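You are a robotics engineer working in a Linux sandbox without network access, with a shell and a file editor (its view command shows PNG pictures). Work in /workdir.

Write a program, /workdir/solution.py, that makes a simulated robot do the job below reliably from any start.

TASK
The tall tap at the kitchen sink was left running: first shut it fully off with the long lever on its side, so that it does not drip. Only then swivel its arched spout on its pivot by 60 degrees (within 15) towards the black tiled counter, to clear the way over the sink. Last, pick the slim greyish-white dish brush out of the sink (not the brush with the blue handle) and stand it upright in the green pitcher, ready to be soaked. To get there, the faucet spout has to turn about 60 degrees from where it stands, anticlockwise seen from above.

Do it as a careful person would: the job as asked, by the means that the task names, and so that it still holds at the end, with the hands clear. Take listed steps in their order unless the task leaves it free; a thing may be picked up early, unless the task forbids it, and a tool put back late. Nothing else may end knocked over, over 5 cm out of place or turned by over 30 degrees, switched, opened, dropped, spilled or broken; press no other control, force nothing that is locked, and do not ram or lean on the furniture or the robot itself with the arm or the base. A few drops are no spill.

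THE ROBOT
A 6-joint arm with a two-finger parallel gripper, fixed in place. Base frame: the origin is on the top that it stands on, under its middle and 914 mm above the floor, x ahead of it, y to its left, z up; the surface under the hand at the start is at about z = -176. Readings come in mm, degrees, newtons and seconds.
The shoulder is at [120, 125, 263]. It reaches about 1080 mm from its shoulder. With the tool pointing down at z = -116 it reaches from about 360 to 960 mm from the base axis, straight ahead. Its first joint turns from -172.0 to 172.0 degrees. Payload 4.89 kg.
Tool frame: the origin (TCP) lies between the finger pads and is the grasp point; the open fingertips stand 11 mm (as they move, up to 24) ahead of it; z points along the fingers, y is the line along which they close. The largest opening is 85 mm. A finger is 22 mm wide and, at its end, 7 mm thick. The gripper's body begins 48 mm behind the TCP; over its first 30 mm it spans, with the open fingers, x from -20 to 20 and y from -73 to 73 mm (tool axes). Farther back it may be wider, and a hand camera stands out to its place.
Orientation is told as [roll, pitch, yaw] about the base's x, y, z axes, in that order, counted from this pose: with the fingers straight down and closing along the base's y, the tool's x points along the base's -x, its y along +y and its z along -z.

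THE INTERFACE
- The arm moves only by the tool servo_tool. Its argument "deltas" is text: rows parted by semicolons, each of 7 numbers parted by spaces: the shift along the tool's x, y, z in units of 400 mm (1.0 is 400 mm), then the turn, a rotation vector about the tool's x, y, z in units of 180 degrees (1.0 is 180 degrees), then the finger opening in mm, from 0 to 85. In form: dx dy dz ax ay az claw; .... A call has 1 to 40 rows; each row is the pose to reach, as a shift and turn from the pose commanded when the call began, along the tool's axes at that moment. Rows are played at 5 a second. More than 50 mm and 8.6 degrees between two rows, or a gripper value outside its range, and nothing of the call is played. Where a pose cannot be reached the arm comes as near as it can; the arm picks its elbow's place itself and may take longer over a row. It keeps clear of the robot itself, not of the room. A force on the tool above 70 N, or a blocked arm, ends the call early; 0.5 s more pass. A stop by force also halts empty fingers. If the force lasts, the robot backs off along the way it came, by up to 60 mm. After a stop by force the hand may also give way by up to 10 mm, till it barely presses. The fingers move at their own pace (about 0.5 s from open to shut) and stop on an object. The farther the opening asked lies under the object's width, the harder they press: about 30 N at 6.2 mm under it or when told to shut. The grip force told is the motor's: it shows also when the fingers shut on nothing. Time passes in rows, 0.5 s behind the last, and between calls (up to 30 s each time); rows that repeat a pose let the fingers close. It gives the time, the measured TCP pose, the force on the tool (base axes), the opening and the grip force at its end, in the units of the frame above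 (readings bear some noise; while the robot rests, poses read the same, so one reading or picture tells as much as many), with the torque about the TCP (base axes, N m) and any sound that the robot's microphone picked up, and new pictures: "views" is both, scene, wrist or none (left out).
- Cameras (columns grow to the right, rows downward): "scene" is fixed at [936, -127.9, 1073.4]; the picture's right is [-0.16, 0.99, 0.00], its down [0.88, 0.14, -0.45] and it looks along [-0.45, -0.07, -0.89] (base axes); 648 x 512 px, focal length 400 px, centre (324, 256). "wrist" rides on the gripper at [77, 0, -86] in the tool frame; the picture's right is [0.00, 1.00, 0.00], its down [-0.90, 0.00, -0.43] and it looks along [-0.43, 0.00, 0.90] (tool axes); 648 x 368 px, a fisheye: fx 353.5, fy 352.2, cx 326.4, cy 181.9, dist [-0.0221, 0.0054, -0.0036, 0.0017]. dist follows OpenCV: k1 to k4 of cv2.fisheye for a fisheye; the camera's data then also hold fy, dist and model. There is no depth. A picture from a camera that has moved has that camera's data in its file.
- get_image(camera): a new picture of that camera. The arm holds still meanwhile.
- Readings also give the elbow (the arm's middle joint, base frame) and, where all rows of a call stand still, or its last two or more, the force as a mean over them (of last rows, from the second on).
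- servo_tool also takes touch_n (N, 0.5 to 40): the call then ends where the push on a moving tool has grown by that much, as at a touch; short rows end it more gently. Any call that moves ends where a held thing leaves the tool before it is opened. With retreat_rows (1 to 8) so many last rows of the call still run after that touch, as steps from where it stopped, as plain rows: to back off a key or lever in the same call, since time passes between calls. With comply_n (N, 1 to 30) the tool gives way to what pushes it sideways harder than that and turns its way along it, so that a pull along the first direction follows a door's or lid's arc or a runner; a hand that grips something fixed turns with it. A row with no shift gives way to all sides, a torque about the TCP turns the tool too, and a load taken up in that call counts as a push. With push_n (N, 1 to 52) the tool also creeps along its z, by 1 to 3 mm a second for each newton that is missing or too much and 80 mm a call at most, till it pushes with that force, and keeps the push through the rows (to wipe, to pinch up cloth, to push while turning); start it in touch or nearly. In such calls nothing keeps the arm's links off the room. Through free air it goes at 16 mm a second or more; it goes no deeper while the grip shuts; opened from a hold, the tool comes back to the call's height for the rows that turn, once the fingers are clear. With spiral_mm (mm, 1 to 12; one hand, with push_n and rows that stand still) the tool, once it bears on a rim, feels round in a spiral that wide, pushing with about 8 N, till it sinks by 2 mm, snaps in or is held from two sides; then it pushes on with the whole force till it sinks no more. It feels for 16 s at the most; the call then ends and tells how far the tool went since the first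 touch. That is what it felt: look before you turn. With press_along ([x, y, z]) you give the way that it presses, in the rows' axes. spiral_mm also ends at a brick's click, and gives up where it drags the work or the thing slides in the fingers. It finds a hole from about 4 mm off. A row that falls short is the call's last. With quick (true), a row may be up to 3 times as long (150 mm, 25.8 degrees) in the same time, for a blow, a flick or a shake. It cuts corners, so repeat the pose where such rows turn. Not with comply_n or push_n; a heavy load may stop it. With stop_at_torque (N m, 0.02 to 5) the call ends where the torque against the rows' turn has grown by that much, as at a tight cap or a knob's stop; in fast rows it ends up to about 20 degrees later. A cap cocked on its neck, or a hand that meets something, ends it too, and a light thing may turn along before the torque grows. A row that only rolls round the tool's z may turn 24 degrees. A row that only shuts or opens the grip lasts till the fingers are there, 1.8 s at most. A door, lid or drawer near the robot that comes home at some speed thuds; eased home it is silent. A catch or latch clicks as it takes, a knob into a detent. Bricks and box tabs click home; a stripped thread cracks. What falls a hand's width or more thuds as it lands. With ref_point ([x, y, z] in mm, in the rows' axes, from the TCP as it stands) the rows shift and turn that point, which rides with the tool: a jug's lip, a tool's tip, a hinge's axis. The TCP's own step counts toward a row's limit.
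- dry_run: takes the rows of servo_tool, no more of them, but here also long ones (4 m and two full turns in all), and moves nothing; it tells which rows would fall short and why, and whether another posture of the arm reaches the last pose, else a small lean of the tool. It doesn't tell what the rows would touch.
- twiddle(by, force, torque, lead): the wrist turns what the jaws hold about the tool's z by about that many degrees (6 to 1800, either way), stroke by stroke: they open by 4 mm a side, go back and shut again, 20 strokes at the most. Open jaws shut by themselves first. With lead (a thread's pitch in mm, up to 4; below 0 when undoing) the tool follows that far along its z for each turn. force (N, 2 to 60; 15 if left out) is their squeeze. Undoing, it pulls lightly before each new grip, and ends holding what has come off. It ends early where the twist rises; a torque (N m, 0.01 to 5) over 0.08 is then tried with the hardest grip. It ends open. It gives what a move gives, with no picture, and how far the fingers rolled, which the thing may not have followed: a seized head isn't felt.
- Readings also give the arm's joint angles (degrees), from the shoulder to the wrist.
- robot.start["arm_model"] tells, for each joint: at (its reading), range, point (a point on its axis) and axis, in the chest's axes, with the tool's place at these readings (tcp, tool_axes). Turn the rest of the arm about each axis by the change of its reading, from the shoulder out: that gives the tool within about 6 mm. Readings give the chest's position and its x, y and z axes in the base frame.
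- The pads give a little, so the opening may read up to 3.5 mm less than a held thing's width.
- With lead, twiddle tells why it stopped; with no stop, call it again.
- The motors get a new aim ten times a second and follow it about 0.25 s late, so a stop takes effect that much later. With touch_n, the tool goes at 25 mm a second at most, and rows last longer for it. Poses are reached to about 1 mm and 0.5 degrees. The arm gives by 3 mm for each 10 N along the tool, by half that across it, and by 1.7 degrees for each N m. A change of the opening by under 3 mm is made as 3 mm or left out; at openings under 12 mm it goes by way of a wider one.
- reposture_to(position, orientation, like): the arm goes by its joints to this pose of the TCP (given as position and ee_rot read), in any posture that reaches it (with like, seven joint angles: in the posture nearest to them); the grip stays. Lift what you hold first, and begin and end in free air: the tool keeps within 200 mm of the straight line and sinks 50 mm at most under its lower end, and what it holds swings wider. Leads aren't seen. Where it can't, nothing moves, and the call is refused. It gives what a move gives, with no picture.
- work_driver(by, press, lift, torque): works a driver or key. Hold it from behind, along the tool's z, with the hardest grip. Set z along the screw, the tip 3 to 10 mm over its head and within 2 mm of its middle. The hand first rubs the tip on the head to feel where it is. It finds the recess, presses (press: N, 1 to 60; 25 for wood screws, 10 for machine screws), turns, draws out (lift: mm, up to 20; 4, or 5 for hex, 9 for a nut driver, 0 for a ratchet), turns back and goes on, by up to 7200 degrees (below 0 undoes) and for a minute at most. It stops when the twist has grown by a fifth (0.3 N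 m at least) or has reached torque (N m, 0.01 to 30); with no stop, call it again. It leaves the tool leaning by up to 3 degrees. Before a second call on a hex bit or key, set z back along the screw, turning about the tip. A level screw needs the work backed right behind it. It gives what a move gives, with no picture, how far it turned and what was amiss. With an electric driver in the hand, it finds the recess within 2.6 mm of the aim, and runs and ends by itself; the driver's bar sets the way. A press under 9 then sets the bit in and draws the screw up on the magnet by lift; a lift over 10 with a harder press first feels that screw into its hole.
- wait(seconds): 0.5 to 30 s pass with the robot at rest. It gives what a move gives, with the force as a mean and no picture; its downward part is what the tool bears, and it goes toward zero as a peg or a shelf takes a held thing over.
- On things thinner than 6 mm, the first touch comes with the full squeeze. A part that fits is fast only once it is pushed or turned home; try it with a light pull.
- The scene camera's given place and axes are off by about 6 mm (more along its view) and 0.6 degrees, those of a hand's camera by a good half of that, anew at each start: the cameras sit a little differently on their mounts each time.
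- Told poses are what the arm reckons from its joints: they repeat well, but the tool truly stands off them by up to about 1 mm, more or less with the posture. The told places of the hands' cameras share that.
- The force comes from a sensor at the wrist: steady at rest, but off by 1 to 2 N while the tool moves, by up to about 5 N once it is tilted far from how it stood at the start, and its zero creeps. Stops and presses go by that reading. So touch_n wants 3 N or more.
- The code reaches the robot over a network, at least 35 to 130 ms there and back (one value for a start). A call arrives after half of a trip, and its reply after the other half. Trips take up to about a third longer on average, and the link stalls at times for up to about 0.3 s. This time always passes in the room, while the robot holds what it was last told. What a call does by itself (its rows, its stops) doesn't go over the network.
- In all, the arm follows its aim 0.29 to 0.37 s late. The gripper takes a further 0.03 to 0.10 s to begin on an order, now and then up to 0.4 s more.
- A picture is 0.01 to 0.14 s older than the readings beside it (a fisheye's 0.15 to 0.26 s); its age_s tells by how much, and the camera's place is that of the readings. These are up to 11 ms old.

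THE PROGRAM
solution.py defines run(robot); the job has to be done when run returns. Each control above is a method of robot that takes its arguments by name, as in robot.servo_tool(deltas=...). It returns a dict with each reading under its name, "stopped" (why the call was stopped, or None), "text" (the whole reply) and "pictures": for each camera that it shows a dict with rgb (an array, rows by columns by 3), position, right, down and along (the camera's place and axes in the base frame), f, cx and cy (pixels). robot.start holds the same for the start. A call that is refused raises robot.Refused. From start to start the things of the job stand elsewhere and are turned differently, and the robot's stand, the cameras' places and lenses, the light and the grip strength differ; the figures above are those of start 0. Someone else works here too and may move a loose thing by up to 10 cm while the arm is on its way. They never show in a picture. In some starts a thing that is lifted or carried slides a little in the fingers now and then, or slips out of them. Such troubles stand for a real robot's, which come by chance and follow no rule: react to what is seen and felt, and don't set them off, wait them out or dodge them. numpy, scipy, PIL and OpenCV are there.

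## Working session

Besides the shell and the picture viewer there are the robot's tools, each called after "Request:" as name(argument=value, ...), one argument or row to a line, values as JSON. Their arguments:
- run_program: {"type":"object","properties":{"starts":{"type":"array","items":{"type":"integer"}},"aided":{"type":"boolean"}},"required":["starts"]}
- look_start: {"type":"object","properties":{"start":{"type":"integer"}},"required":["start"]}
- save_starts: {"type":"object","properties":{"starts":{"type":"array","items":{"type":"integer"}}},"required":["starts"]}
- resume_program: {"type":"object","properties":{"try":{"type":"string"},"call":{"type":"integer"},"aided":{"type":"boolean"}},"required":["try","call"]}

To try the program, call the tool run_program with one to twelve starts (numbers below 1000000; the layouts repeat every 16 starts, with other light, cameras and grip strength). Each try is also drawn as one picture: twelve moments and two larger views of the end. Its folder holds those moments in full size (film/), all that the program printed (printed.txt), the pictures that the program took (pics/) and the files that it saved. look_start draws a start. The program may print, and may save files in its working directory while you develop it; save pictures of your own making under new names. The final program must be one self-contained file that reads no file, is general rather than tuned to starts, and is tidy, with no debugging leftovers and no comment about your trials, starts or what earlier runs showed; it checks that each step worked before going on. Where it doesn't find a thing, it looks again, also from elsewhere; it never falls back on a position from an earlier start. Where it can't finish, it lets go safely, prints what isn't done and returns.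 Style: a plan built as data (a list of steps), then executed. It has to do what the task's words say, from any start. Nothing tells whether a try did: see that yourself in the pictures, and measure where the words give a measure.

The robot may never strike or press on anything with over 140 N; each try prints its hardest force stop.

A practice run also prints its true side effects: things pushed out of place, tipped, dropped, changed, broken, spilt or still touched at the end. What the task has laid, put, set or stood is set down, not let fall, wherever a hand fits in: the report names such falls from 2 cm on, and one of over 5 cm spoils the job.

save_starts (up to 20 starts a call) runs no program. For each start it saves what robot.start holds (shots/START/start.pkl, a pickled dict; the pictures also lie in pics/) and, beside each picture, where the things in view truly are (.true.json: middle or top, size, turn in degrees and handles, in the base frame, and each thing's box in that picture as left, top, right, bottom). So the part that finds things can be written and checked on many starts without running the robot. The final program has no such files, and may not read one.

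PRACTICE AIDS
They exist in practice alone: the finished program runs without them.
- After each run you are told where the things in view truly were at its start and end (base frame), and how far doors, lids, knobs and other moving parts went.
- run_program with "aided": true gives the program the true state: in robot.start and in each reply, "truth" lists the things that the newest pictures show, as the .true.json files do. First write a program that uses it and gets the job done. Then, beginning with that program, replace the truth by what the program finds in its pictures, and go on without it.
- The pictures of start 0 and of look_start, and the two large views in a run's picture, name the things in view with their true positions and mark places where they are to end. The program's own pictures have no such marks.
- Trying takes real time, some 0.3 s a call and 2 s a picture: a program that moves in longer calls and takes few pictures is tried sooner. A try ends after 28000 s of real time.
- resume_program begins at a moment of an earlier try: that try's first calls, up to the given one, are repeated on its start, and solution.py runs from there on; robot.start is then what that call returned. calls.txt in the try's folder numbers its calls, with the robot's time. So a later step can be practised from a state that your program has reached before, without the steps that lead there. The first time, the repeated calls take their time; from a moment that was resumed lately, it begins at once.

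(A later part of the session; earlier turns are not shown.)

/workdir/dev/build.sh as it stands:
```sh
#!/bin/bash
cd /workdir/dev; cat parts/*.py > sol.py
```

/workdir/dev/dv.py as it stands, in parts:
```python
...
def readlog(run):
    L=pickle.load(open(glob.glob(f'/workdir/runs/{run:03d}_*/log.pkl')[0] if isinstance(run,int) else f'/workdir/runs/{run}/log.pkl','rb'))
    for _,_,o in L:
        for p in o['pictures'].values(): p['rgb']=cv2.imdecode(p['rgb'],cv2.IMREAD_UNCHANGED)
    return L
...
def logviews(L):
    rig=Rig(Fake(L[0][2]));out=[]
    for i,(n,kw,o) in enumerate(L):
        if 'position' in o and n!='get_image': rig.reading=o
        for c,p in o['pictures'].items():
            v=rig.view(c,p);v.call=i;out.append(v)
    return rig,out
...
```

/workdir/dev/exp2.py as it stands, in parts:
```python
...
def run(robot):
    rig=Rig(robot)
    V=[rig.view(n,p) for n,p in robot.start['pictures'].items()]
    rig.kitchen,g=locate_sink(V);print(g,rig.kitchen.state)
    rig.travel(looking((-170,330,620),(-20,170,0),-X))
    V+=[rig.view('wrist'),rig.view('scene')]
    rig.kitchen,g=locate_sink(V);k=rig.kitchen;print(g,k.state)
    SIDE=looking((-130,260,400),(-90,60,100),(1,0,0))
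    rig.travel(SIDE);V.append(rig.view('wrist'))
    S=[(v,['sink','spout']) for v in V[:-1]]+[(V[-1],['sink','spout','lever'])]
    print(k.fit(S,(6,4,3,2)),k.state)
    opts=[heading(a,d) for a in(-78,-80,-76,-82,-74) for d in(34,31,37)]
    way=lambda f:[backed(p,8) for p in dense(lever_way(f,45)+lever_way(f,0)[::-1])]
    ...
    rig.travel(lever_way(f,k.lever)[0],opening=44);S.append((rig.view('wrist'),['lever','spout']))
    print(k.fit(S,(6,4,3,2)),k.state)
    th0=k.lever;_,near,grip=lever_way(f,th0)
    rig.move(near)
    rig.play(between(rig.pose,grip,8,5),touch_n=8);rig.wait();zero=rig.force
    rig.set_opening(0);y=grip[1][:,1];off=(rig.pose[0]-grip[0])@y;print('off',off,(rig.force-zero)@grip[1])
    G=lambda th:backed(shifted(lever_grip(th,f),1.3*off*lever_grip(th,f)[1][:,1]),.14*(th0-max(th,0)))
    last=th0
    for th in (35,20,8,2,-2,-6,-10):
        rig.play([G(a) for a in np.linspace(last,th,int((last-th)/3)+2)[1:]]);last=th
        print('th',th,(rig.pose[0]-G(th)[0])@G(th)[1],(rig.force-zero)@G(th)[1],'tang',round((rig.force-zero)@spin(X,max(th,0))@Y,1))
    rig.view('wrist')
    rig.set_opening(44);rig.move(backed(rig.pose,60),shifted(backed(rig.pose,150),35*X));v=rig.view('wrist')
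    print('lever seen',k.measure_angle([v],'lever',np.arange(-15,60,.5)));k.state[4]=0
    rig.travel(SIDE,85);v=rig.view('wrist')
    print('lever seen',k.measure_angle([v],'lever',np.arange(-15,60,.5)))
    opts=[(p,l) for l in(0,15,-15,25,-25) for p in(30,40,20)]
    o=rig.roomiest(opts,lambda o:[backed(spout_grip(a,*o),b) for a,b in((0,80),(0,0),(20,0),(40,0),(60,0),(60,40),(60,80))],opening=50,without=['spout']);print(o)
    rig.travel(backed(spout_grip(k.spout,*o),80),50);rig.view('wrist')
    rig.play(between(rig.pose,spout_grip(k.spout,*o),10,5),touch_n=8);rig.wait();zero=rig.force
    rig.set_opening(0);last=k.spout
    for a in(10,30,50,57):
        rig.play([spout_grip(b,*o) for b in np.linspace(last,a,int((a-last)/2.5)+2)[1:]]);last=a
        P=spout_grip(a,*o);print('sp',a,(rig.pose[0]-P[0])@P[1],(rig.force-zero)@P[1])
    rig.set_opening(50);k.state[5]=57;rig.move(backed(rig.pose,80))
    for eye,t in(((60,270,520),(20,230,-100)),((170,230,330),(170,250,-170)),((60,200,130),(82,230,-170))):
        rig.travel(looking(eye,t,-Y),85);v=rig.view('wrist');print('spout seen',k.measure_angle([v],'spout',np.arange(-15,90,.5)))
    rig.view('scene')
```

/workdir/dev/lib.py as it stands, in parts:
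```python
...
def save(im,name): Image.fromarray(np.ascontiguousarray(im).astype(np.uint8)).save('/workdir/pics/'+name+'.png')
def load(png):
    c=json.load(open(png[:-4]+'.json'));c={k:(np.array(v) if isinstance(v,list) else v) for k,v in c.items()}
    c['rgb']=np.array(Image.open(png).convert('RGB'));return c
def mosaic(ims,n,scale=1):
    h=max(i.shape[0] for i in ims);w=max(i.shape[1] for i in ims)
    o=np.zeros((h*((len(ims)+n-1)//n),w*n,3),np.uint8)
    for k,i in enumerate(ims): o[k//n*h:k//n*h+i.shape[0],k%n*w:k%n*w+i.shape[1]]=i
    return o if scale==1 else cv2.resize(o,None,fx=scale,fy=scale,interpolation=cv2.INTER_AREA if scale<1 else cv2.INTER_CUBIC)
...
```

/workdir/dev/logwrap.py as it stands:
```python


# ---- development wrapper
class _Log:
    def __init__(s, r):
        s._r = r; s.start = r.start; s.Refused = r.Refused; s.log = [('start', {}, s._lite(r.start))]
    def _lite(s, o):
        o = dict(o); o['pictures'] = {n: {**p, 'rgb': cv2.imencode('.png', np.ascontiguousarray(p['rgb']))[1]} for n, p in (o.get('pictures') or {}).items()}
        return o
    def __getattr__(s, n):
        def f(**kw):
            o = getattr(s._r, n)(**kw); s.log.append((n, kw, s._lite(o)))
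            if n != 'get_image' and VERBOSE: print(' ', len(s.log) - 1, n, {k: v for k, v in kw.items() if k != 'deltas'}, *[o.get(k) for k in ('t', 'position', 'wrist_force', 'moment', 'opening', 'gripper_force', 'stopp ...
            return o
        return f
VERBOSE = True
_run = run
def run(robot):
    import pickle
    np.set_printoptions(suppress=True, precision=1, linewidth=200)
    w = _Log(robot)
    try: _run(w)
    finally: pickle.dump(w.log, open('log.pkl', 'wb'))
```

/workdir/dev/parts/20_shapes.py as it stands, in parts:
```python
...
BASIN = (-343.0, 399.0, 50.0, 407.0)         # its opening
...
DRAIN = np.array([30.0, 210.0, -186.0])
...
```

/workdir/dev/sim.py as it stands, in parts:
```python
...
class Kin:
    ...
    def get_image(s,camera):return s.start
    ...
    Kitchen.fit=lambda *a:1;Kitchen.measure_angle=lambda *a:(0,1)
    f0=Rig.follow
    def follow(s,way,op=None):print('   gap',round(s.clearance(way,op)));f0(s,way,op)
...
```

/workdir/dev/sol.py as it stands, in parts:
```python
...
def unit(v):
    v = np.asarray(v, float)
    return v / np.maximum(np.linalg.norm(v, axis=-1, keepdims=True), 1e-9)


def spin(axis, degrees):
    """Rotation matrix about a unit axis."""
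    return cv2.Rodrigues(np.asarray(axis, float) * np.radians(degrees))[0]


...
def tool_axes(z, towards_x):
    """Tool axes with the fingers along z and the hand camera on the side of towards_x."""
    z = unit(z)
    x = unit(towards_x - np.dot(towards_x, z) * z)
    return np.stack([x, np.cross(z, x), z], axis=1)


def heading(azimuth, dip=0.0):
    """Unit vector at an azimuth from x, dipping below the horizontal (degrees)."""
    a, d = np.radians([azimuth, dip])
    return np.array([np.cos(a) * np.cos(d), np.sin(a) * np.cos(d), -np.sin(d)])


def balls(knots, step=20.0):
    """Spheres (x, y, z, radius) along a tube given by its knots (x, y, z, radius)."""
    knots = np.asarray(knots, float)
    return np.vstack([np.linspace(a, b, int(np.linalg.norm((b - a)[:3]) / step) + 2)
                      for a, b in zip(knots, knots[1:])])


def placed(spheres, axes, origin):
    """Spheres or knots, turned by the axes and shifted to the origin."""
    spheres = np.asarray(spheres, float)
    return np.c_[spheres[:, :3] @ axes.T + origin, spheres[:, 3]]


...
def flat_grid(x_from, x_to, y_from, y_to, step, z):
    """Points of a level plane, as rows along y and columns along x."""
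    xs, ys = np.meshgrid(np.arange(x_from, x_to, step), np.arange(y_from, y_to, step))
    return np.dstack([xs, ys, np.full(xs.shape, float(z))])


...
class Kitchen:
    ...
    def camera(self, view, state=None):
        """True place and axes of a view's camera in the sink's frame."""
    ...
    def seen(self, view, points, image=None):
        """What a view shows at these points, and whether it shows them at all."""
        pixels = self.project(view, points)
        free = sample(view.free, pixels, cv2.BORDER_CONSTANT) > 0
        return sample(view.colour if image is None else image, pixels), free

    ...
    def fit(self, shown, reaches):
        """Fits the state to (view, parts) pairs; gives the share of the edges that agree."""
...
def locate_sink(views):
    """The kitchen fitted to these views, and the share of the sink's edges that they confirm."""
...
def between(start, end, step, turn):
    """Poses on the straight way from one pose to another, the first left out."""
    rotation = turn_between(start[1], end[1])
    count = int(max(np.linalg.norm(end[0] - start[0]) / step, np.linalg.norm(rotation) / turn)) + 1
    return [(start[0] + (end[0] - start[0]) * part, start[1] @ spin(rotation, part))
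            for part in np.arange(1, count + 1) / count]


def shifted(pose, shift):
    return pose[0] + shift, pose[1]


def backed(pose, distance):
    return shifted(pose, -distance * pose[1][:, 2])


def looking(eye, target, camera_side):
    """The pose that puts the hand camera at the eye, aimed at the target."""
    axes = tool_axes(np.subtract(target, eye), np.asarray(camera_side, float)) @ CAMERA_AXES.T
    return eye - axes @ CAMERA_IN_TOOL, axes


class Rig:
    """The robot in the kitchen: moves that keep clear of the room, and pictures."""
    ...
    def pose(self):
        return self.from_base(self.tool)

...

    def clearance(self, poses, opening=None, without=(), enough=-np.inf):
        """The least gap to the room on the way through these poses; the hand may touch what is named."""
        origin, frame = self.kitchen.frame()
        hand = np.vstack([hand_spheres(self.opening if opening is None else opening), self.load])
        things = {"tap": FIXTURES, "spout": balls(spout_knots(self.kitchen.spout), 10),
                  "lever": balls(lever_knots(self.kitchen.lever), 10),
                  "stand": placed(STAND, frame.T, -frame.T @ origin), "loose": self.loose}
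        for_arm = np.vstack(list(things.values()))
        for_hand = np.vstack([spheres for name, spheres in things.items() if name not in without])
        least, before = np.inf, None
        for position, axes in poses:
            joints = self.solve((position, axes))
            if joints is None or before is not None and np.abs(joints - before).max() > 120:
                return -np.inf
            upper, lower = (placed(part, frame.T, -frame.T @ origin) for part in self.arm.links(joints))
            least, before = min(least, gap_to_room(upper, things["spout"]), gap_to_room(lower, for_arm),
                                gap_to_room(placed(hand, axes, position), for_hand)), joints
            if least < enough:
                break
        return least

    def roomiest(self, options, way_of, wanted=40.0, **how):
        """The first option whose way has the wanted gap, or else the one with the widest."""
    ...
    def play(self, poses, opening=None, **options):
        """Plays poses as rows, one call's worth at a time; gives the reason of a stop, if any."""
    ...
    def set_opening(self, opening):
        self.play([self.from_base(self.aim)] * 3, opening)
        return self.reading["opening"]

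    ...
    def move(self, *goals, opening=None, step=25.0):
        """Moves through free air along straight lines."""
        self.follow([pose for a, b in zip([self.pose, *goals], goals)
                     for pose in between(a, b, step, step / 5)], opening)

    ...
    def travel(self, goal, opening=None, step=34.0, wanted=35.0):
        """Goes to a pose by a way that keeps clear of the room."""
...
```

```bash
cd /workdir; grep -h '^th\|^off\|^0\.\|^fing' runs/007_start*/printed.txt; cd dev; python - <<'EOF'
from dv import *
ims=[]
for r in('007_start0','007_start5'):
    L=readlog(r);rig,V=logviews(L)
    print([(v.call,v.name) for v in V])
    W=[v.rgb for v in V if v.name=='wrist'];ims+=[W[i] for i in(2,6,-3,-2,-1)]
lib.save(lib.mosaic([ims[i] for i in(0,1,2,3,4,7,8,9)],2),'a')
EOF
```

```text
0.9469139332860687 [ 618.3 -388.5    0.2    0.1   45.     0.    -3.8   -0.2   -3.1   -0.1   -0.1    0.1    1.    -1.3   -0.5    0.3    0.1   -0.4]
0.94446518097104 [ 614.5 -388.8    1.4    0.1   45.     0.    -3.8   -0.2   -3.1    0.    -0.     0.1    1.3   -2.1    0.1    0.4    0.1   -0.4]
0.8560258645452534 [ 610.4 -389.3    0.2    0.    44.9    0.1   -3.8   -0.3   -3.2    0.2   -0.1    0.    -0.4   -2.6    1.8    0.5    0.1   -0.4]
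fingers [ 17.2 -81.1 -55.9] 19.82459351744852
0.8451287345179733 [ 610.2 -389.2   -0.     0.    45.6    0.1   -3.8   -0.3   -3.1    0.2   -0.1    0.1   -0.4   -2.4    2.     0.5    0.1   -0.4]
off 0.5184665987631762 [-1.8  1.9 -0.3]
th 35 [-0.2 -0.6  2.8] [-2.4 -0.8  8.7] tang -9.0
th 20 [-0.4 -0.1  3.4] [-1.8  1.8  9.2] tang -9.4
th 8 [ 0.4 -0.1  2.9] [-0.2  1.1  8.7] tang -8.1
th 2 [0.3 0.1 3.1] [0.4 2.  9.8] tang -8.6
th -2 [0.1 0.3 3.8] [ 0.3  2.5 10.8] tang -9.6
th -6 [-1.1  1.5  5.9] [-2.9  7.9 17.8] tang -18.8
th -10 [-2.1  3.   7.8] [-5.2 14.1 21.9] tang -25.7
0.9119343149524847 [ 156.6 -709.8    1.2  -45.    45.     0.    -1.     4.3    3.3   -0.1    0.1    0.     0.8   -2.3    8.8    0.5    0.2   -0.1]
0.9180820750634808 [ 154.9 -709.     1.9  -45.1   45.     0.    -1.     4.     3.7   -0.     0.1    0.     1.1   -2.4    8.3    0.5    0.3   -0.1]
0.7738844453212849 [ 155.3 -708.5    1.1  -45.1   44.6    0.1   -1.     4.     3.7    0.     0.2    0.1   -2.3   -4.2    8.4    0.4    0.4   -0.1]
fingers [ 14.9 -84.4 -51.5] 22.451501461820904
0.7737185809715305 [ 155.2 -708.2    0.7  -45.1   46.     0.1   -1.     4.     3.7    0.     0.2    0.1   -2.5   -4.4    8.6    0.4    0.4   -0.1]
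off -0.301622351224612 [ 2.2  1.3 -1.8]
th 35 [-0.4 -0.4  4.6] [ 1.6 -0.5 11.6] tang -11.4
th 20 [-0.6  0.1  4.1] [ 0.1  3.2 14.2] tang -14.0
th 8 [-0.5  0.7  4.3] [ 1.8  2.2 12.6] tang -11.4
th 2 [-0.3  0.4  4. ] [ 0.9  3.6 14.2] tang -13.0
th -2 [-0.3  0.6  4.8] [ 2.   3.2 14.4] tang -12.5
th -6 [-1.4  1.7  6.9] [-0.3  9.7 21.6] tang -21.8
th -10 [-2.5  3.1  8.9] [-6.7 13.  25.8] tang -29.2
[(0, 'scene'), (0, 'wrist'), (2, 'wrist'), (3, 'scene'), (5, 'wrist'), (7, 'wrist'), (19, 'wrist'), (22, 'wrist'), (24, 'wrist'), (26, 'wrist'), (37, 'wrist'), (39, 'wrist'), (41, 'wrist'), (42, 'scene')]
[(0, 'scene'), (0, 'wrist'), (2, 'wrist'), (3, 'scene'), (5, 'wrist'), (7, 'wrist'), (19, 'wrist'), (22, 'wrist'), (24, 'wrist'), (26, 'wrist'), (37, 'wrist'), (39, 'wrist'), (41, 'wrist'), (42, 'scene')]
```

View /workdir/pics/a.png

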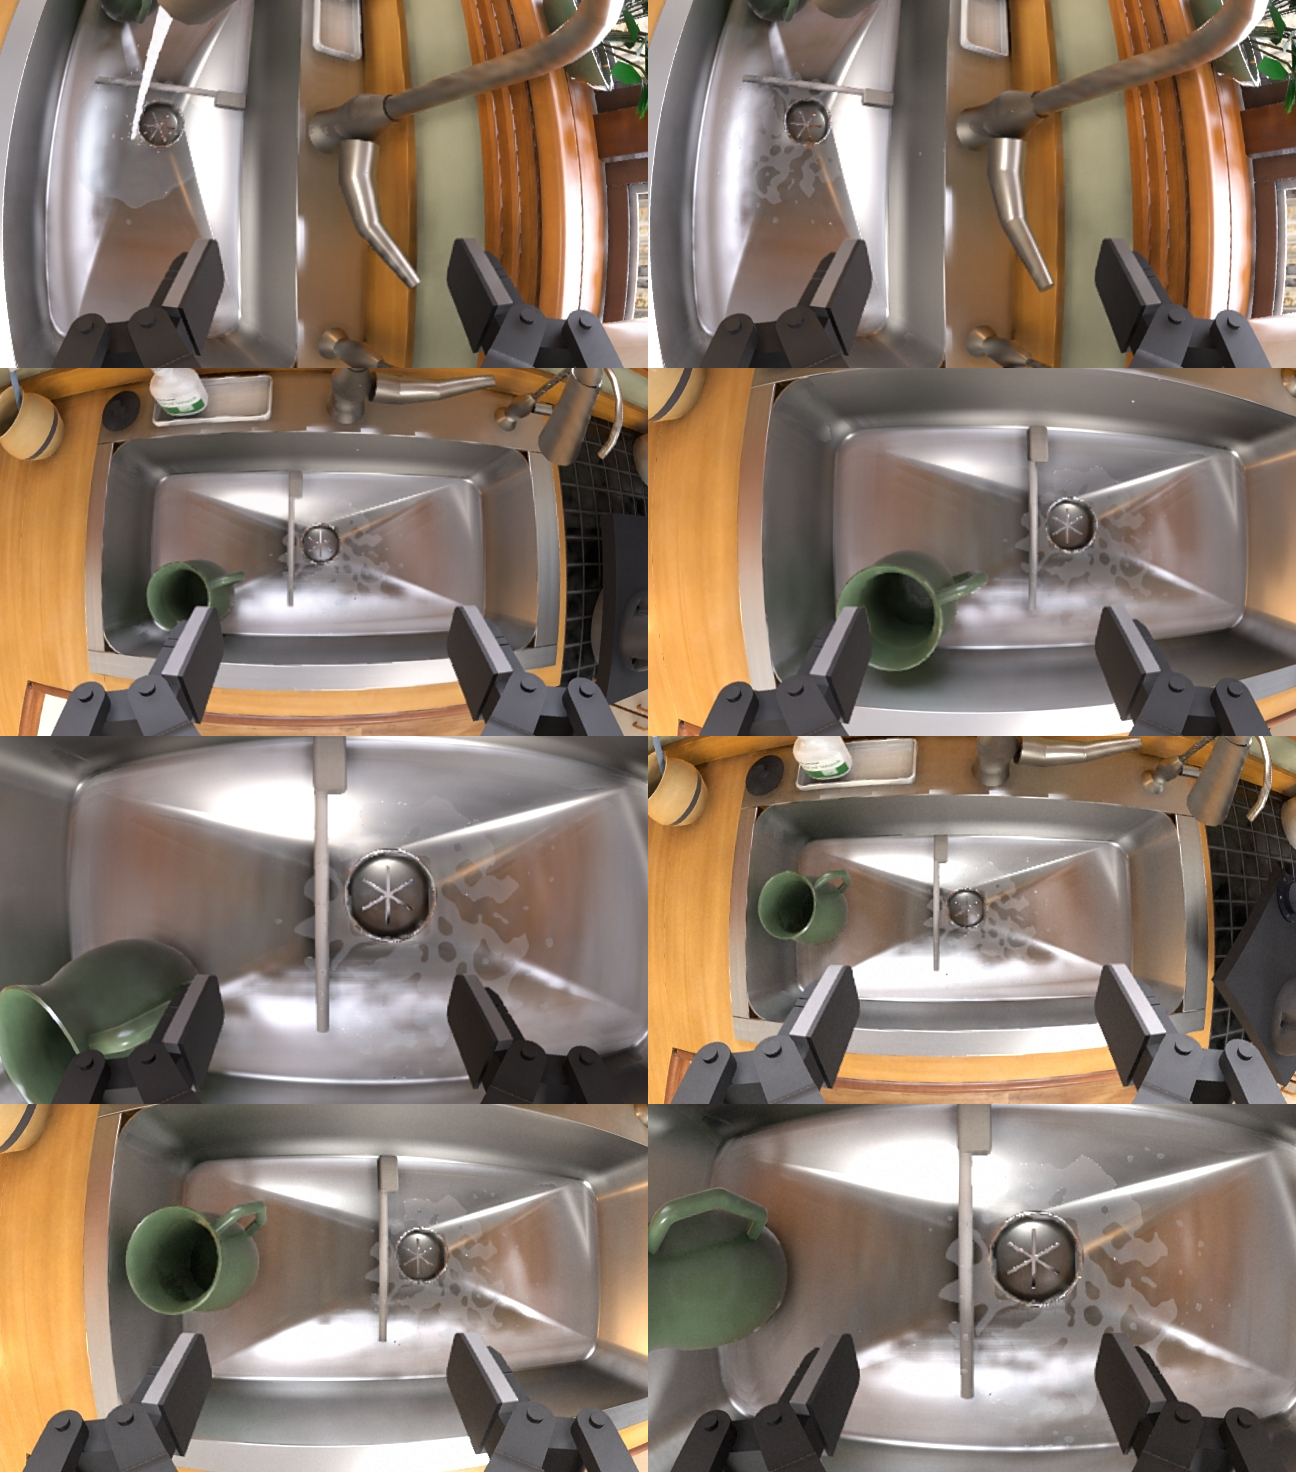

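```bash
cd /workdir/dev; cat >> dv.py <<'EOF'
def runviews(r):
    L=readlog(r);rig,V=logviews(L);st=int(r.split('start')[1].split('_')[0])
    k,g=locate_sink(V[:4]);k.fit([(v,['sink','spout']) for v in V[:5]],(6,4,3,2));rig.kitchen=k;k.state[4:6]=0,57
    return rig,k,V
EOF
cat > b1.py <<'EOF'
from dv import *
ims=[]
for r in('007_start0','007_start5'):
    rig,k,V=runviews(r);W=[v for v in V if v.name=='wrist']
    for v in(W[-1],W[-2],W[2]):
        print(k.camera(v)[0])
        for z in(-174,):
            g=flat_grid(30,150,40,360,1/3,z);im=k.seen(v,g,v.rgb)[0].clip(0,255).astype(np.uint8)
            for y in range(40,360,10):cv2.line(im,(0,(y-40)*3),(12 if y%50 else 30,(y-40)*3),(255,255,0))
            for x in range(30,150,10):cv2.line(im,((x-30)*3,0),((x-30)*3,12 if x%50 else 30),(255,255,0))
            ims.append(im[:,50:-50])
lib.save(lib.mosaic(ims,6),'a')
EOF
python b1.py
```

```text
[ 62.3 200.2 132.7]
[173.3 230.5 332.6]
[-127.2  265.2  401.3]
[ 60.1 204.8 125.6]
[170.7 234.6 324.6]
[-134.1  258.4  396.4]
```

View /workdir/pics/a.png

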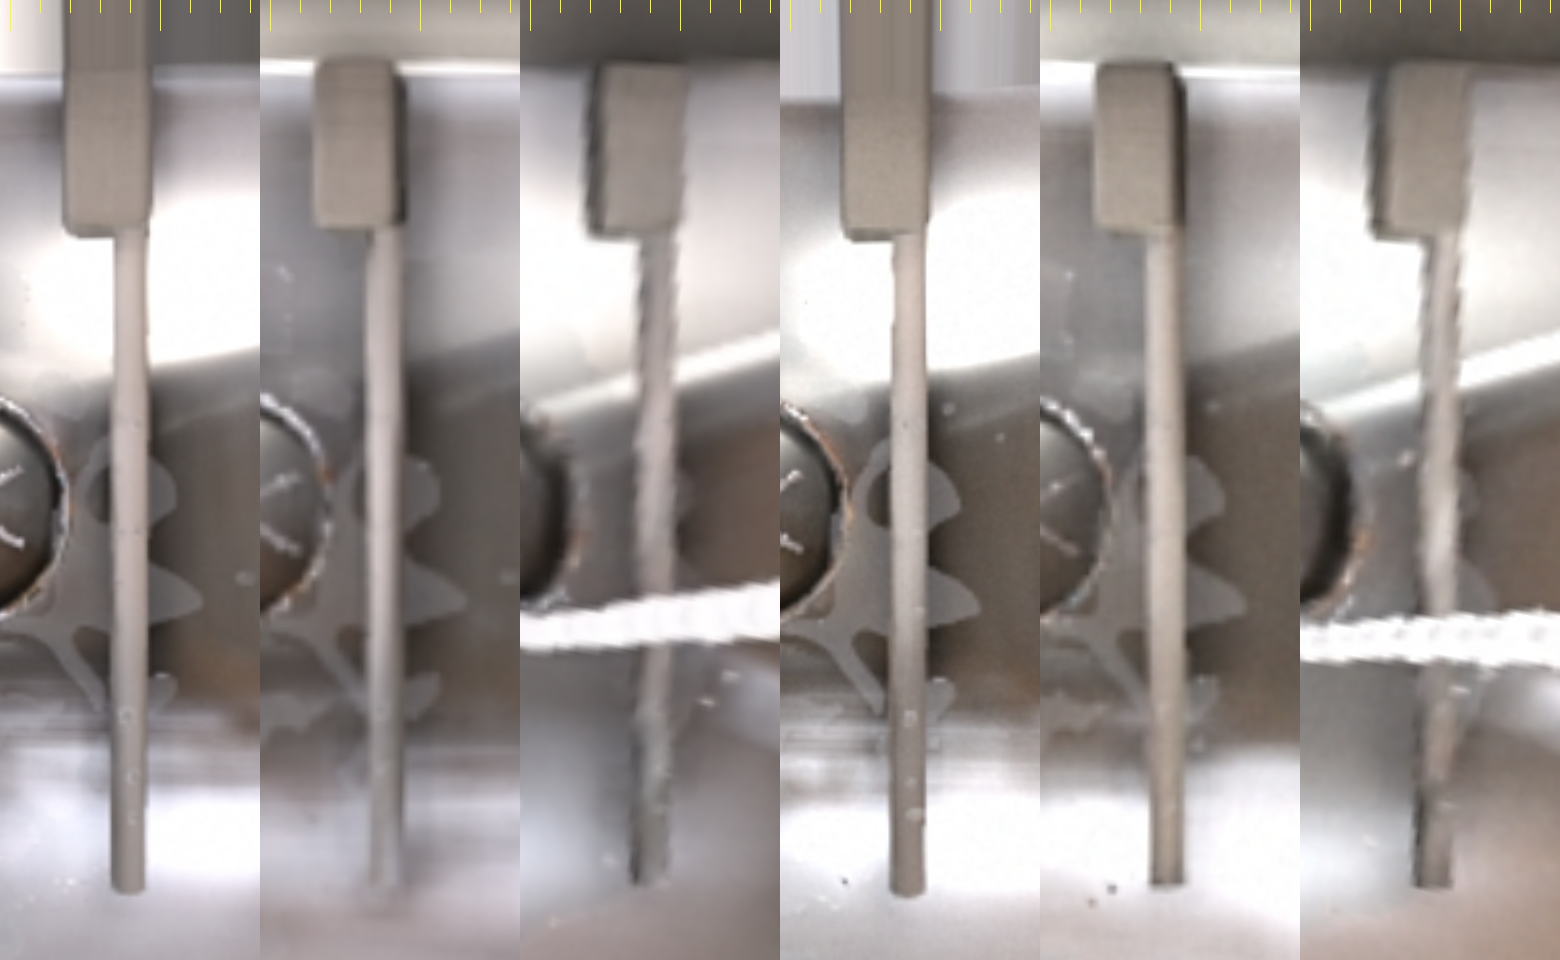

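```bash
cd /workdir/dev; cat >> parts/20_shapes.py <<'EOF'
def floor_height(point):
    """The basin's floor, which falls from its walls to the drain."""
    low, high = np.reshape(BASIN, (2, 2)).T
    way = point[:2] - DRAIN[:2]
    return DRAIN[2] + 10 * np.max(np.maximum(way / (high - DRAIN[:2]), way / (low - DRAIN[:2])))


PITCHER_BODY = [(0, 0, -40, 47), (0, 0, -105, 62), (0, 0, -130, 58)]
PITCHER_HANDLE = [(62, 0, -24, 8), (80, 0, -28, 8), (104, 0, -65, 8), (92, 0, -110, 8), (70, 0, -122, 8)]
PITCHER_RIM, PITCHER_TOP, PITCHER_FLOOR = 51.0, 4.0, -167.0
BRUSH_LENGTH, HEAD_LENGTH, ROD_RADIUS, HEAD_WIDTH, HEAD_OFFSET = 269.0, 52.0, 5.7, 27.0, 8.0


EOF
cat > parts/35_things.py <<'EOF'
# ---------------------------------------------------------------- the pitcher and the brush

class Pitcher:
    """The green pitcher: where its axis stands, and spheres round it and its handle."""

    def __init__(self, centre, handle_turns):
        self.centre = np.array([*centre[:2], 0.0])
        rim = [(*((PITCHER_RIM - 7) * heading(a) + (PITCHER_TOP - 8) * Z), 9) for a in range(0, 360, 12)]
        handles = [placed(balls(PITCHER_HANDLE, 10), spin(Z, turn), 0.0) for turn in handle_turns]
        self.spheres = placed(np.vstack([rim, balls(PITCHER_BODY), *handles]), np.eye(3), self.centre)


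def greenness(view):
    """From -1 to 1: how much greener each pixel is than steel or wood."""
    red, green, blue = np.moveaxis(cv2.GaussianBlur(view.rgb, (0, 0), 1.0), 2, 0)
    return np.clip(((green - np.maximum(red, blue)) / (green + 12) - 0.06) / 0.05, -1, 1)


def find_pitcher(kitchen, views):
    """The pitcher in the basin, or None if these views do not show it clearly."""
    step, greens = 3.0, [greenness(view) for view in views]
    area = (BASIN[0] - 100, BASIN[1] + 100, BASIN[2] - 100, BASIN[3] + 100)
    radius = np.linalg.norm(flat_grid(-99, 100, -99, 100, step, 0), axis=2)
    score, count = 0.0, 0.0
    for view, green in zip(views, greens):
        for z, inner, outer in ((PITCHER_TOP, 36, PITCHER_RIM), (-105, 0, 55)):
            values, free = kitchen.seen(view, flat_grid(*area, step, z), green)
            part = ((radius >= inner) & (radius <= outer)).astype(np.float32)
            score = score + cv2.filter2D(values * free, -1, part / part.sum())
            count = count + cv2.filter2D(free.astype(np.float32), -1, part / part.sum())
    score = (score / (count + 0.2))[45:-45, 45:-45]
    rough = flat_grid(*area, step, PITCHER_TOP)[45:-45, 45:-45].reshape(-1, 3)[np.argmax(score)]
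    if score.max() < 0.2:
        return None

    centres = flat_grid(-24, 25, -24, 25, 1.5, 0).reshape(-1, 1, 3) + rough * [1, 1, 0] + PITCHER_TOP * Z
    ring, edges, count = np.array([heading(a) for a in range(0, 360, 6)]), 0.0, 0.0
    for view, green in zip(views, greens):
        (inside, free), (outside, _) = (kitchen.seen(view, centres + (PITCHER_RIM + gap) * ring)
                                        for gap in (-2.0, 2.5))
        change = np.linalg.norm((inside - outside) * [0.6, 1.0, 1.2], axis=2)
        on_pitcher = kitchen.seen(view, centres + (PITCHER_RIM - 4) * ring, green)[0] > 0
        edges = edges + np.sum(np.tanh(change / 25) * on_pitcher * free, axis=1)
        count = count + free.sum(axis=1)
    edges = edges / np.maximum(count, 0.75 * len(ring))
    centre = centres[np.argmax(edges), 0] * [1, 1, 0]
    if DEBUG: print('pitcher', score.max(), edges.max(), centre - rough)
    if edges.max() < 0.35:
        return None

    turns = np.arange(0, 360, 6)
    handles = np.array([placed(balls(PITCHER_HANDLE, 6), spin(Z, turn), centre)[:, :3] for turn in turns])
    likely = np.ones(len(turns))
    for view, green in zip(views, greens):
        values, free = kitchen.seen(view, handles, cv2.dilate(green, np.ones((5, 5))))
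        likely = np.minimum(likely, np.where(free, values, 1.0).mean(axis=1))
    return Pitcher(centre, turns[likely > likely.max() - 0.3])


class Brush:
    """The brush as the line from the tail of its rod to the end of its head."""

    def __init__(self, tail, direction):
        self.tail, self.direction = np.asarray(tail, float), unit(direction)

    def at(self, distance):
        return self.tail + distance * self.direction

    @property
    def spheres(self):
        neck = BRUSH_LENGTH - HEAD_LENGTH
        return np.vstack([balls([(*self.at(start), radius), (*self.at(end), radius)], 12)
                          for start, end, radius in ((3, neck, 6), (neck + 10, BRUSH_LENGTH - 12, 20))])


def find_brush(kitchen, views):
    """The brush lying in the basin, or None if these views do not show it clearly."""
    step, margin = 1.5, 30
    grid = flat_grid(BASIN[0] - margin, BASIN[1] + margin, BASIN[2] - margin, BASIN[3] + margin, step, -171)
    layers = []
    for view in views:
        colour, free = kitchen.seen(view, grid, cv2.GaussianBlur(view.colour, (0, 0), 0.6))
        shade = np.dstack([np.log(colour[..., 0] + 20), colour[..., 2] / (colour[..., 0] + 20)])
        slopes = [cv2.Sobel(shade, -1, *order) * (free / 8).astype(np.float32)[..., None] for order in ((1, 0), (0, 1))]
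        layers.append(slopes)
    height, width = grid.shape[:2]
    neck, length, best = BRUSH_LENGTH - HEAD_LENGTH, BRUSH_LENGTH, []
    for angle in np.arange(0, 180, 1.5):
        (cos, sin, _), pad = heading(angle), 2 * margin / step
        size = np.int32([abs(cos) * width + sin * height, sin * width + abs(cos) * height])
        to_grid = np.array([[cos, -sin], [sin, cos]])
        to_grid = np.c_[to_grid, np.array([width, height]) / 2 - to_grid @ size / 2]
        sides, ends = (cv2.warpAffine(
            sum(np.tanh(cv2.magnitude(*cv2.split(a * dx + b * dy)) / 0.035) for dx, dy in layers) / len(layers),
            to_grid, tuple(size), flags=cv2.INTER_LINEAR | cv2.WARP_INVERSE_MAP)
            for a, b in ((np.float32(-sin), np.float32(cos)), (np.float32(cos), np.float32(sin))))

        def mean(image, long, wide):
            return cv2.blur(image, (max(1, round(long / step)) | 1, max(1, round(wide / step)) | 1))

        def at(image, along, across):
            return np.roll(image, (-round(across / step), -round(along / step)), axis=(0, 1))

        pair = np.minimum(at(sides, 0, ROD_RADIUS), at(sides, 0, -ROD_RADIUS))
        rod = mean(pair - 0.25 * (at(sides, 0, 13) + at(sides, 0, -13)) - 0.7 * mean(ends, 1, 6), neck - 8, 1)
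        long_side, short_side = mean(sides, HEAD_LENGTH - 8, 3), mean(ends, 3, HEAD_WIDTH - 6)
        head = ((at(long_side, 0, HEAD_WIDTH / 2) + at(long_side, 0, -HEAD_WIDTH / 2)
                 + at(short_side, HEAD_LENGTH / 2, 0) + at(short_side, -HEAD_LENGTH / 2, 0)) / 4
                - mean(sides + ends, HEAD_LENGTH - 14, HEAD_WIDTH - 14))
        head = np.max([at(head, 0, offset) for offset in (-HEAD_OFFSET, 0, HEAD_OFFSET)], axis=0)
        tail = mean(ends, 3, 7)
        for sign in (1, -1):
            score = rod + 0.7 * at(head, sign * length / 2, 0) + 0.15 * at(tail, -sign * neck / 2, 0)
            _, top, _, place = cv2.minMaxLoc(score)
            middle = grid[0, 0] + np.r_[to_grid @ [*place, 1] * step, 0]
            best.append((top, middle - sign * neck / 2 * heading(angle), sign * heading(angle)))
    best.sort(key=lambda found: -found[0])
    score, tail, direction = best[0]
    if DEBUG: print('brush %.2f' % score, tail, np.round(np.degrees(np.arctan2(direction[1], direction[0]))),
          'next %.2f' % next(s for s, t, d in best if np.linalg.norm(t - tail) > 40))
    return Brush(tail, direction)


DEBUG = True
EOF
./build.sh; cat > b2.py <<'EOF'
from dv import *
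for r in('007_start0','007_start5'):
    rig,k,V=runviews(r);W=[v for v in V if v.name=='wrist']
    for vs in([W[-1]],[W[-2]],[W[-3]],[W[2]],[W[1]],[V[-1]],W[-3:-1]):
        t=time.time();find_brush(k,vs);t1=time.time();p=find_pitcher(k,vs);print('   ',p and (p.centre,len(p.spheres)),round(t1-t,1),round(time.time()-t1,1))
EOF
python b2.py
```

```text
brush 1.05 [  89.  337. -171.] -90.0 next 0.85
pitcher 0.54674 0.40148208974432703 [ 24.  -22.5  -4. ]
    (array([256. , 308.5,   0. ]), 532) 1.2 0.0
brush 0.86 [  87.5  334.  -171. ] -90.0 next 0.71
pitcher 0.6786111 0.3190618725634154 [-24. -15.  -4.]
    None 1.1 0.0
brush 1.01 [  89.   335.5 -171. ] -90.0 next 0.66
pitcher 0.640449 0.7289498213995117 [-1.5 -7.5 -4. ]
    (array([260.5, 305.5,   0. ]), 285) 1.4 0.0
brush 0.85 [  87.   333.3 -171. ] -89.0 next 0.68
    None 1.1 0.0
brush 0.82 [  87.1  330.3 -171. ] -89.0 next 0.56
pitcher 0.6565841 0.8102378393006019 [ 0.  -1.5 -4. ]
    (array([259. , 308.5,   0. ]), 190) 1.0 0.0
brush 0.67 [-247.3   81.6 -171. ] 20.0 next 0.64
    None 1.0 0.0
brush 0.90 [  89.  334. -171.] -90.0 next 0.67
pitcher 0.62114006 0.744407174698548 [-9. -9. -4.]
    (array([259., 307.,   0.]), 114) 1.0 0.1
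brush 0.88 [  89.   338.5 -171. ] -90.0 next 0.73
pitcher 0.65072566 0.0 [-24. -24.  -4.]
    None 1.1 0.0
brush 0.98 [  87.5  335.5 -171. ] -90.0 next 0.69
pitcher 0.69364977 0.8701511716705906 [ 0. -3. -4.]
    (array([325., 220.,   0.]), 152) 0.9 0.0
brush 1.05 [  90.5  332.5 -171. ] -90.0 next 0.79
pitcher 0.7162976 0.8526125323751873 [ 0.  -4.5 -4. ]
    (array([325. , 218.5,   0. ]), 228) 1.0 0.0
brush 0.71 [  54.8  180.  -171. ] -16.0 next 0.69
    None 1.0 0.0
brush 0.70 [  85.5  333.3 -171. ] -89.0 next 0.60
pitcher 0.6715371 0.801276487612355 [ 1.5  0.  -4. ]
    (array([323.5, 220. ,   0. ]), 228) 0.9 0.0
brush 0.51 [ 199.5  423.5 -171. ] 0.0 next 0.49
pitcher 0.7048067 0.8230112075424402 [-3.  0. -4.]
    (array([325., 220.,   0.]), 190) 1.0 0.1
brush 0.88 [  90.5  335.5 -171. ] -90.0 next 0.71
pitcher 0.73854387 0.859920381916284 [ 0. -3. -4.]
    (array([325., 220.,   0.]), 190) 1.2 0.1
```

```bash
cd /workdir/dev; python - <<'EOF'
s=open('parts/35_things.py').read()
i=s.index('def find_pitcher');j=s.index('    turns = np.arange(0, 360, 6)')
s=s[:i]+'''def find_pitcher(kitchen, views):
    """The pitcher in the basin, found by its round green rim, or None if these views do not show it."""
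    greens, ring = [greenness(view) for view in views], np.array([heading(a) for a in range(0, 360, 8)])
    centres = flat_grid(BASIN[0] + 50, BASIN[1] - 50, BASIN[2] + 50, BASIN[3] - 50, 4.0, PITCHER_TOP)
    for gap in (4.0, 2.2):
        centres, edges, count = centres.reshape(-1, 1, 3), 0.0, 0.0
        for view, green in zip(views, greens):
            (inside, free), (outside, _) = (kitchen.seen(view, centres + (PITCHER_RIM + side) * ring)
                                            for side in (-gap, gap))
            change = np.linalg.norm((inside - outside) * [0.6, 1.0, 1.2], axis=2)
            on_pitcher = kitchen.seen(view, centres + (PITCHER_RIM - 5) * ring, green)[0] > 0
            edges = edges + np.sum(np.tanh(change / 25) * on_pitcher * free, axis=1)
            count = count + free.sum(axis=1)
        score = edges / np.maximum(count, 0.75 * len(ring))
        centre = centres[np.argmax(score), 0] * [1, 1, 0]
        centres = centre + flat_grid(-6, 6.1, -6, 6.1, 1.0, PITCHER_TOP)
    if DEBUG: print('pitcher %.2f' % score.max(), centre)
    if score.max() < 0.5:
        return None

'''+s[j:]
s=s.replace('''            score = rod + 0.7 * at(head, sign * length / 2, 0) + 0.15 * at(tail, -sign * neck / 2, 0)
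''','''            bristles = at(head, sign * length / 2, 0)
            score = (np.minimum(rod, bristles) + 0.4 * (rod + bristles) + 0.2 * at(tail, -sign * neck / 2, 0)
                     - 0.25 * at(beyond, -sign * (neck / 2 + 22), 0))
''').replace("        tail = mean(ends, 3, 7)\n","        tail, beyond = mean(ends, 3, 7), mean(pair, 30, 1)\n")
open('parts/35_things.py','w').write(s)
EOF
./build.sh; python b2.py | grep -v '^    '
```

```text
brush 1.00 [  89.  337. -171.] -90.0 next 0.69
pitcher 0.44 [254. 307.   0.]
brush 0.78 [  87.5  334.  -171. ] -90.0 next 0.43
pitcher 0.64 [255. 306.   0.]
brush 0.97 [  89.   335.5 -171. ] -90.0 next 0.45
pitcher 0.72 [261. 306.   0.]
brush 0.87 [  87.   333.3 -171. ] -89.0 next 0.64
pitcher 0.08 [169. 302.   0.]
brush 0.82 [  90.5  331.  -171. ] -90.0 next 0.53
pitcher 0.79 [260. 309.   0.]
brush 0.55 [  86.   12. -171.] 90.0 next 0.47
pitcher 0.62 [257. 307.   0.]
brush 0.80 [  87.5  334.  -171. ] -90.0 next 0.37
pitcher 0.73 [261. 307.   0.]
brush 0.78 [  89.   338.5 -171. ] -90.0 next 0.62
pitcher 0.32 [207. 221.   0.]
brush 0.93 [  92.5  334.6 -171. ] -92.0 next 0.41
pitcher 0.87 [325. 221.   0.]
brush 0.97 [  90.5  335.5 -171. ] -90.0 next 0.49
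pitcher 0.84 [325. 219.   0.]
brush 0.72 [  88.4  336.4 -171. ] -89.0 next 0.53
pitcher 0.00 [-299.   94.    0.]
brush 0.70 [  85.5  333.3 -171. ] -89.0 next 0.59
pitcher 0.79 [323. 219.   0.]
brush 0.46 [ 314.    98.7 -171. ] 159.0 next 0.41
pitcher 0.81 [324. 220.   0.]
brush 0.83 [  87.5  335.5 -171. ] -90.0 next 0.41
pitcher 0.84 [324. 220.   0.]
```

```bash
cd /workdir/dev; python - <<'EOF'
s=open('parts/35_things.py').read()
s=s.replace('''    def __init__(self, tail, direction):
        self.tail, self.direction = np.asarray(tail, float), unit(direction)
''','''    def __init__(self, tail, direction, aside):
        self.tail, self.direction, self.aside = tail, unit(direction), aside     # the head sits to one side

    def seen_from(self, pose):
        """The same brush in the frame of this pose."""
        position, axes = pose
        return Brush((self.tail - position) @ axes, self.direction @ axes, self.aside @ axes)

    @property
    def tip(self):
        return self.at(BRUSH_LENGTH) + self.aside
''')
s=s.replace('''        return np.vstack([balls([(*self.at(start), radius), (*self.at(end), radius)], 12)
                          for start, end, radius in ((3, neck, 6), (neck + 10, BRUSH_LENGTH - 12, 20))])
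''','''        return np.vstack([balls([(*self.at(3), 6), (*self.at(neck), 6)], 10),
                          balls([(*self.at(neck + 10) + self.aside, 15), (*self.tip - 12 * self.direction, 15)], 10)])
''')
s=s.replace('''        head = np.max([at(head, 0, offset) for offset in (-HEAD_OFFSET, 0, HEAD_OFFSET)], axis=0)
''','''        heads = np.array([at(head, 0, offset) for offset in offsets])
        head = heads.max(axis=0)
''')
s=s.replace("    neck, length, best = BRUSH_LENGTH - HEAD_LENGTH, BRUSH_LENGTH, []\n","    neck, length, best = BRUSH_LENGTH - HEAD_LENGTH, BRUSH_LENGTH, []\n    offsets = (-HEAD_OFFSET, 0, HEAD_OFFSET)\n")
s=s.replace('''            best.append((top, middle - sign * neck / 2 * heading(angle), sign * heading(angle)))
''','''            offset = offsets[np.argmax(heads[:, place[1], (place[0] + round(sign * length / 2 / step)) % size[0]])]
            best.append((top, middle - sign * neck / 2 * heading(angle), sign * heading(angle), offset * heading(angle + 90)))
''')
s=s.replace("score, tail, direction = best[0]","score, tail, direction, aside = best[0]").replace("for s, t, d in best","for s, t, d, _ in best")
s=s.replace("    return Brush(tail, direction)\n",'''    tip = tail + length * direction
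    tail[2], tip[2] = floor_height(tail) + ROD_RADIUS, floor_height(tip) + 12
    return Brush(tail, tip - tail, aside) if score > 0.6 else None
''')
open('parts/35_things.py','w').write(s)

s=open('parts/50_motion.py').read()
s=s.replace('''    def clearance(self, poses, opening=None, without=(), enough=-np.inf):''','''    def clearance(self, poses, opening=None, without=(), enough=-np.inf, loaded=True):''')
s=s.replace("self.opening if opening is None else opening), self.load])","self.opening if opening is None else opening), self.load[:None if loaded else 0]])")
s=s.replace('''def shifted(pose, shift):''','''def through(stops, step=20.0):
    """Poses on the straight ways from stop to stop."""
    return stops[:1] + [pose for a, b in zip(stops, stops[1:]) for pose in between(a, b, step, step / 4)]


def shifted(pose, shift):''')
open('parts/50_motion.py','w').write(s)
EOF
./build.sh
cat > exp3.py <<'EOF'
def brush_grip(brush,distance,tilt,lean):
    d=brush.direction;down=spin(d,lean)@unit(np.dot(Z,d)*d-Z)
    axes=tool_axes(np.cos(np.radians(tilt))*down+np.sin(np.radians(tilt))*d,d)
    return backed((brush.at(distance),axes),(24-5.5+11*abs(np.sin(np.radians(tilt)))/np.cos(np.radians(tilt))))
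def holding(held,tip,azimuth,slant):
    """pose that puts the tip of the held brush there, hanging slant degrees back from the vertical"""
    rod=heading(azimuth,90+slant)
    axes=tool_axes(rod,heading(azimuth))@tool_axes(held.direction,Z).T
    return tip-axes@held.tip,axes
def standing_way(held,pitcher,azimuth,slant):
    c=pitcher.centre
    over=holding(held,c+40*Z,azimuth,slant);mouth=holding(held,c-50*Z,azimuth,slant)
    low=holding(held,c+PITCHER_FLOOR*Z-slant*1.6*heading(azimuth),azimuth,slant)
    look=over[0],tool_axes(heading(azimuth,88),-heading(azimuth))
    return look,over,mouth,low
def brush_part(rig):
    k=rig.kitchen;V=[]
    for eye,t in(((60,270,520),(20,230,-100)),((150,250,340),(130,260,-170))):
        rig.travel(looking(eye,t,-Y),85);V.append(rig.view('wrist'))
    brush,pitcher=find_brush(k,V),find_pitcher(k,V);rig.loose=pitcher.spheres
    opts=[(d,t,l) for l in(0,10,-10) for t in(15,10,5) for d in(45,60)]
    o=rig.roomiest(opts,lambda o:[shifted(brush_grip(brush,*o),h*Z) for h in(0,50,100,150,200)],wanted=12,opening=32);print(o,rig.clearance([brush_grip(brush,*o)],32))
    grip=brush_grip(brush,*o)
    rig.travel(shifted(grip,190*Z),32);v=rig.view('wrist');find_brush(k,[v]+V[-1:])
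    rig.move(shifted(grip,70*Z));rig.view('wrist')
    rig.play(between(rig.pose,shifted(grip,10*Z),5,5),touch_n=5)
    rig.play(between(rig.pose,shifted(grip,-10*Z),1.5,5),touch_n=4);print('touch',rig.pose[0]-grip[0],rig.reading['text'][-300:])
    rig.move(shifted(rig.pose,2.5*Z));rig.view('wrist');rig.set_opening(0);rig.view('wrist')
    held=brush.seen_from(rig.pose);print(held.tail,held.direction,held.aside);held.tail[1]=held.direction[1]=0;rig.load=held.spheres
    rig.move(shifted(rig.pose,40*Z),step=10);rig.view('wrist')
    rig.move(shifted(rig.pose,180*Z))
    opts=[(a,s) for s in(8,12) for a in(-15,0,-30,15,-45,30,-60)]
    way=lambda o:through(list(standing_way(held,pitcher,*o)),40)
    o=rig.roomiest(opts,way,wanted=30,loaded=False);print(o,rig.clearance(way(o),loaded=False))
    rig.travel(standing_way(held,pitcher,*o)[0]);v=rig.view('wrist');pitcher=find_pitcher(k,[v]) or pitcher
    _,over,mouth,low=standing_way(held,pitcher,*o)
    rig.move(over);rig.view('wrist');find_pitcher(k,[rig.view('scene')])
    rig.play(through([rig.pose,mouth,shifted(low,60*Z)],5),touch_n=4);find_pitcher(k,[rig.view('wrist')])
    rig.play(through([rig.pose,shifted(low,10*Z)],5),touch_n=4)
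    rig.play(through([rig.pose,shifted(low,-20*Z)],1.5),touch_n=3);print('touch',rig.pose[0]-low[0]);rig.view('wrist');rig.view('scene')
    rig.set_opening(45);rig.load=rig.load[:0];rig.view('wrist')
    rig.move(backed(rig.pose,70),step=10);rig.view('wrist')
    rig.move(shifted(rig.pose,150*Z))
    rig.travel(looking(pitcher.centre+(-120,0,380),pitcher.centre,-Y),85);rig.view('wrist');o=rig.robot.get_image(camera='scene');print(o.get('truth'))
EOF
python - <<'EOF'
s=open('/workdir/dev/exp2.py').read()
i=s.index("    for eye,t in(((60,270")
s=s[:i]+"    brush_part(rig)\n\n\n"
s=s.replace("for th in (35,20,8,2,-2,-6,-10):","for th in (2,-3,-8):").replace("for a in(10,30,50,57):","for a in(58,):")
s=s.replace("    rig.travel(looking((-170,330,620)","    if rig.clearance([rig.pose])<30: rig.move(shifted(rig.pose,130*Y))\n    rig.travel(looking((-170,330,620)")
open('/workdir/dev/exp2b.py','w').write(s)
EOF
cat exp3.py exp2b.py > exp.py
python - <<'EOF'
s=open('/workdir/dev/sim.py').read()
s=s.replace("    f0=Rig.follow","    sol.find_brush=lambda *a:Brush(np.array([89,335,-176.]),np.array([0,-269,8.]),np.array([-8.,0,0]));pc=[float(x) for x in sys.argv[3:5]] or (259,309);sol.find_pitcher=lambda *a:Pitcher(pc,[200])\n    f0=Rig.follow")
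open('/workdir/dev/sim.py','w').write(s)
EOF
python sim.py exp.py 0 | tail -42;  cat sol.py exp.py logwrap.py > ../solution.py
```

```text
   -> 7 [ 755.7 -105.4  229.9] [ -11.4   34.1   81.6  118.6  114.3 -102.5]
(45, 15, 0) 13.140665326354338
   gap 77
   -> 8 [699.  -93.8  35.9] [ -14.3   43.   100.   147.3  106.2 -104.9]
   gap 13
   -> 6 [699.  -93.8 -84.1] [ -14.3   57.1   97.4  158.7  106.2 -104.9]
   -> 14 [ 699.   -93.8 -144.1] [ -14.3   64.5   94.3  163.   106.2 -104.9]
   -> 15 [ 699.   -93.8 -164.1] [ -14.3   67.1   92.9  164.2  106.2 -104.9]
touch [  0.   0. -10.] ee_rot: [0.0, 0.0, 0.0]
wrist_force: [0.0, 0.0, 0.0]
moment: [0.0, 0.0, 0.0]
opening: 85.2
gripper_force: 0.1
joint angles: [-25.5, -9.4, 0.0, 76.9, 67.5, 90.0, -25.6]
elbow: [-0.0, 35.9, 682.0]
chest position: [-0.0, 0.0, 263.0]
chest axes: [[1.0, -0.0002, 0.0], [0.0002, 1.0, 0.0], [0.0, 0.0, 1.0]]
   gap 13
   -> 2 [ 699.   -93.8 -161.6] [ -14.3   66.8   93.1  164.1  106.2 -104.9]
   -> 4 [ 699.   -93.8 -161.6] [ -14.3   66.8   93.1  164.1  106.2 -104.9]
[-41.3   0.    2.6] [1.  0.  0.3] [-0.  8. -0.]
   gap 9
   -> 6 [ 699.   -93.8 -121.6] [ -14.3   61.7   95.6  161.5  106.2 -104.9]
   gap 9
   -> 9 [699.  -93.8  58.4] [ -14.3   40.6  100.   144.8  106.2 -104.9]
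(0, 8) 39.463344119270786
   gap 43
   -> 15 [887.9 -89.  269.4] [-15.6  49.4  45.3  96.6  89.5 -15.5]
   gap 30
   -> 14 [887.9 -89.  269.4] [-21.   44.3  94.4 204.2  70.7  -8.5]
   -> 33 [875.1 -89.  122.4] [-21.5  59.8  93.7 219.   70.3  -8.7]
   -> 13 [875.1 -89.   72.4] [-21.5  65.9  90.9 222.3  70.3  -8.7]
   -> 23 [875.1 -89.   42.4] [-21.5  69.7  88.8 224.   70.3  -8.7]
touch [  0.   0. -20.]
   -> 4 [875.1 -89.   42.4] [-21.5  69.7  88.8 224.   70.3  -8.7]
   gap 24
   -> 9 [810.7 -89.   69.7] [-24.1  63.4 102.4 230.9  68.   -9.9]
   gap 35
   -> 8 [810.7 -89.  219.7] [-24.1  43.7 108.6 217.3  68.   -9.9]
   gap 47
   -> 18 [782.4 -48.6 274.4] [ -6.9  29.1  89.3 138.9 113.3 -97.1]
None
```

```bash
cd /workdir; ls -la solution.py runs; tail -5 solution.py; grep -c brush_part solution.py
```

```text
-rw-r--r-- 1 agent agent 47245 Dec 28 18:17 solution.py

runs:
total 32
drwxr-xr-x 8 agent agent 4096 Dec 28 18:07 .
drwxr-xr-x 7 agent agent 4096 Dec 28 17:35 ..
drwxr-xr-x 3 agent agent 4096 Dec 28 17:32 003_start5
drwxr-xr-x 4 agent agent 4096 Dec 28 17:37 004_start0
drwxr-xr-x 4 agent agent 4096 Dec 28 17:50 005_start0
drwxr-xr-x 4 agent agent 4096 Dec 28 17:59 006_start0
drwxr-xr-x 4 agent agent 4096 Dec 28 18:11 007_start0
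drwxr-xr-x 4 agent agent 4096 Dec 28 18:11 007_start5
    import pickle
    np.set_printoptions(suppress=True, precision=1, linewidth=200)
    w = _Log(robot)
    try: _run(w)
    finally: pickle.dump(w.log, open('log.pkl', 'wb'))
2
```

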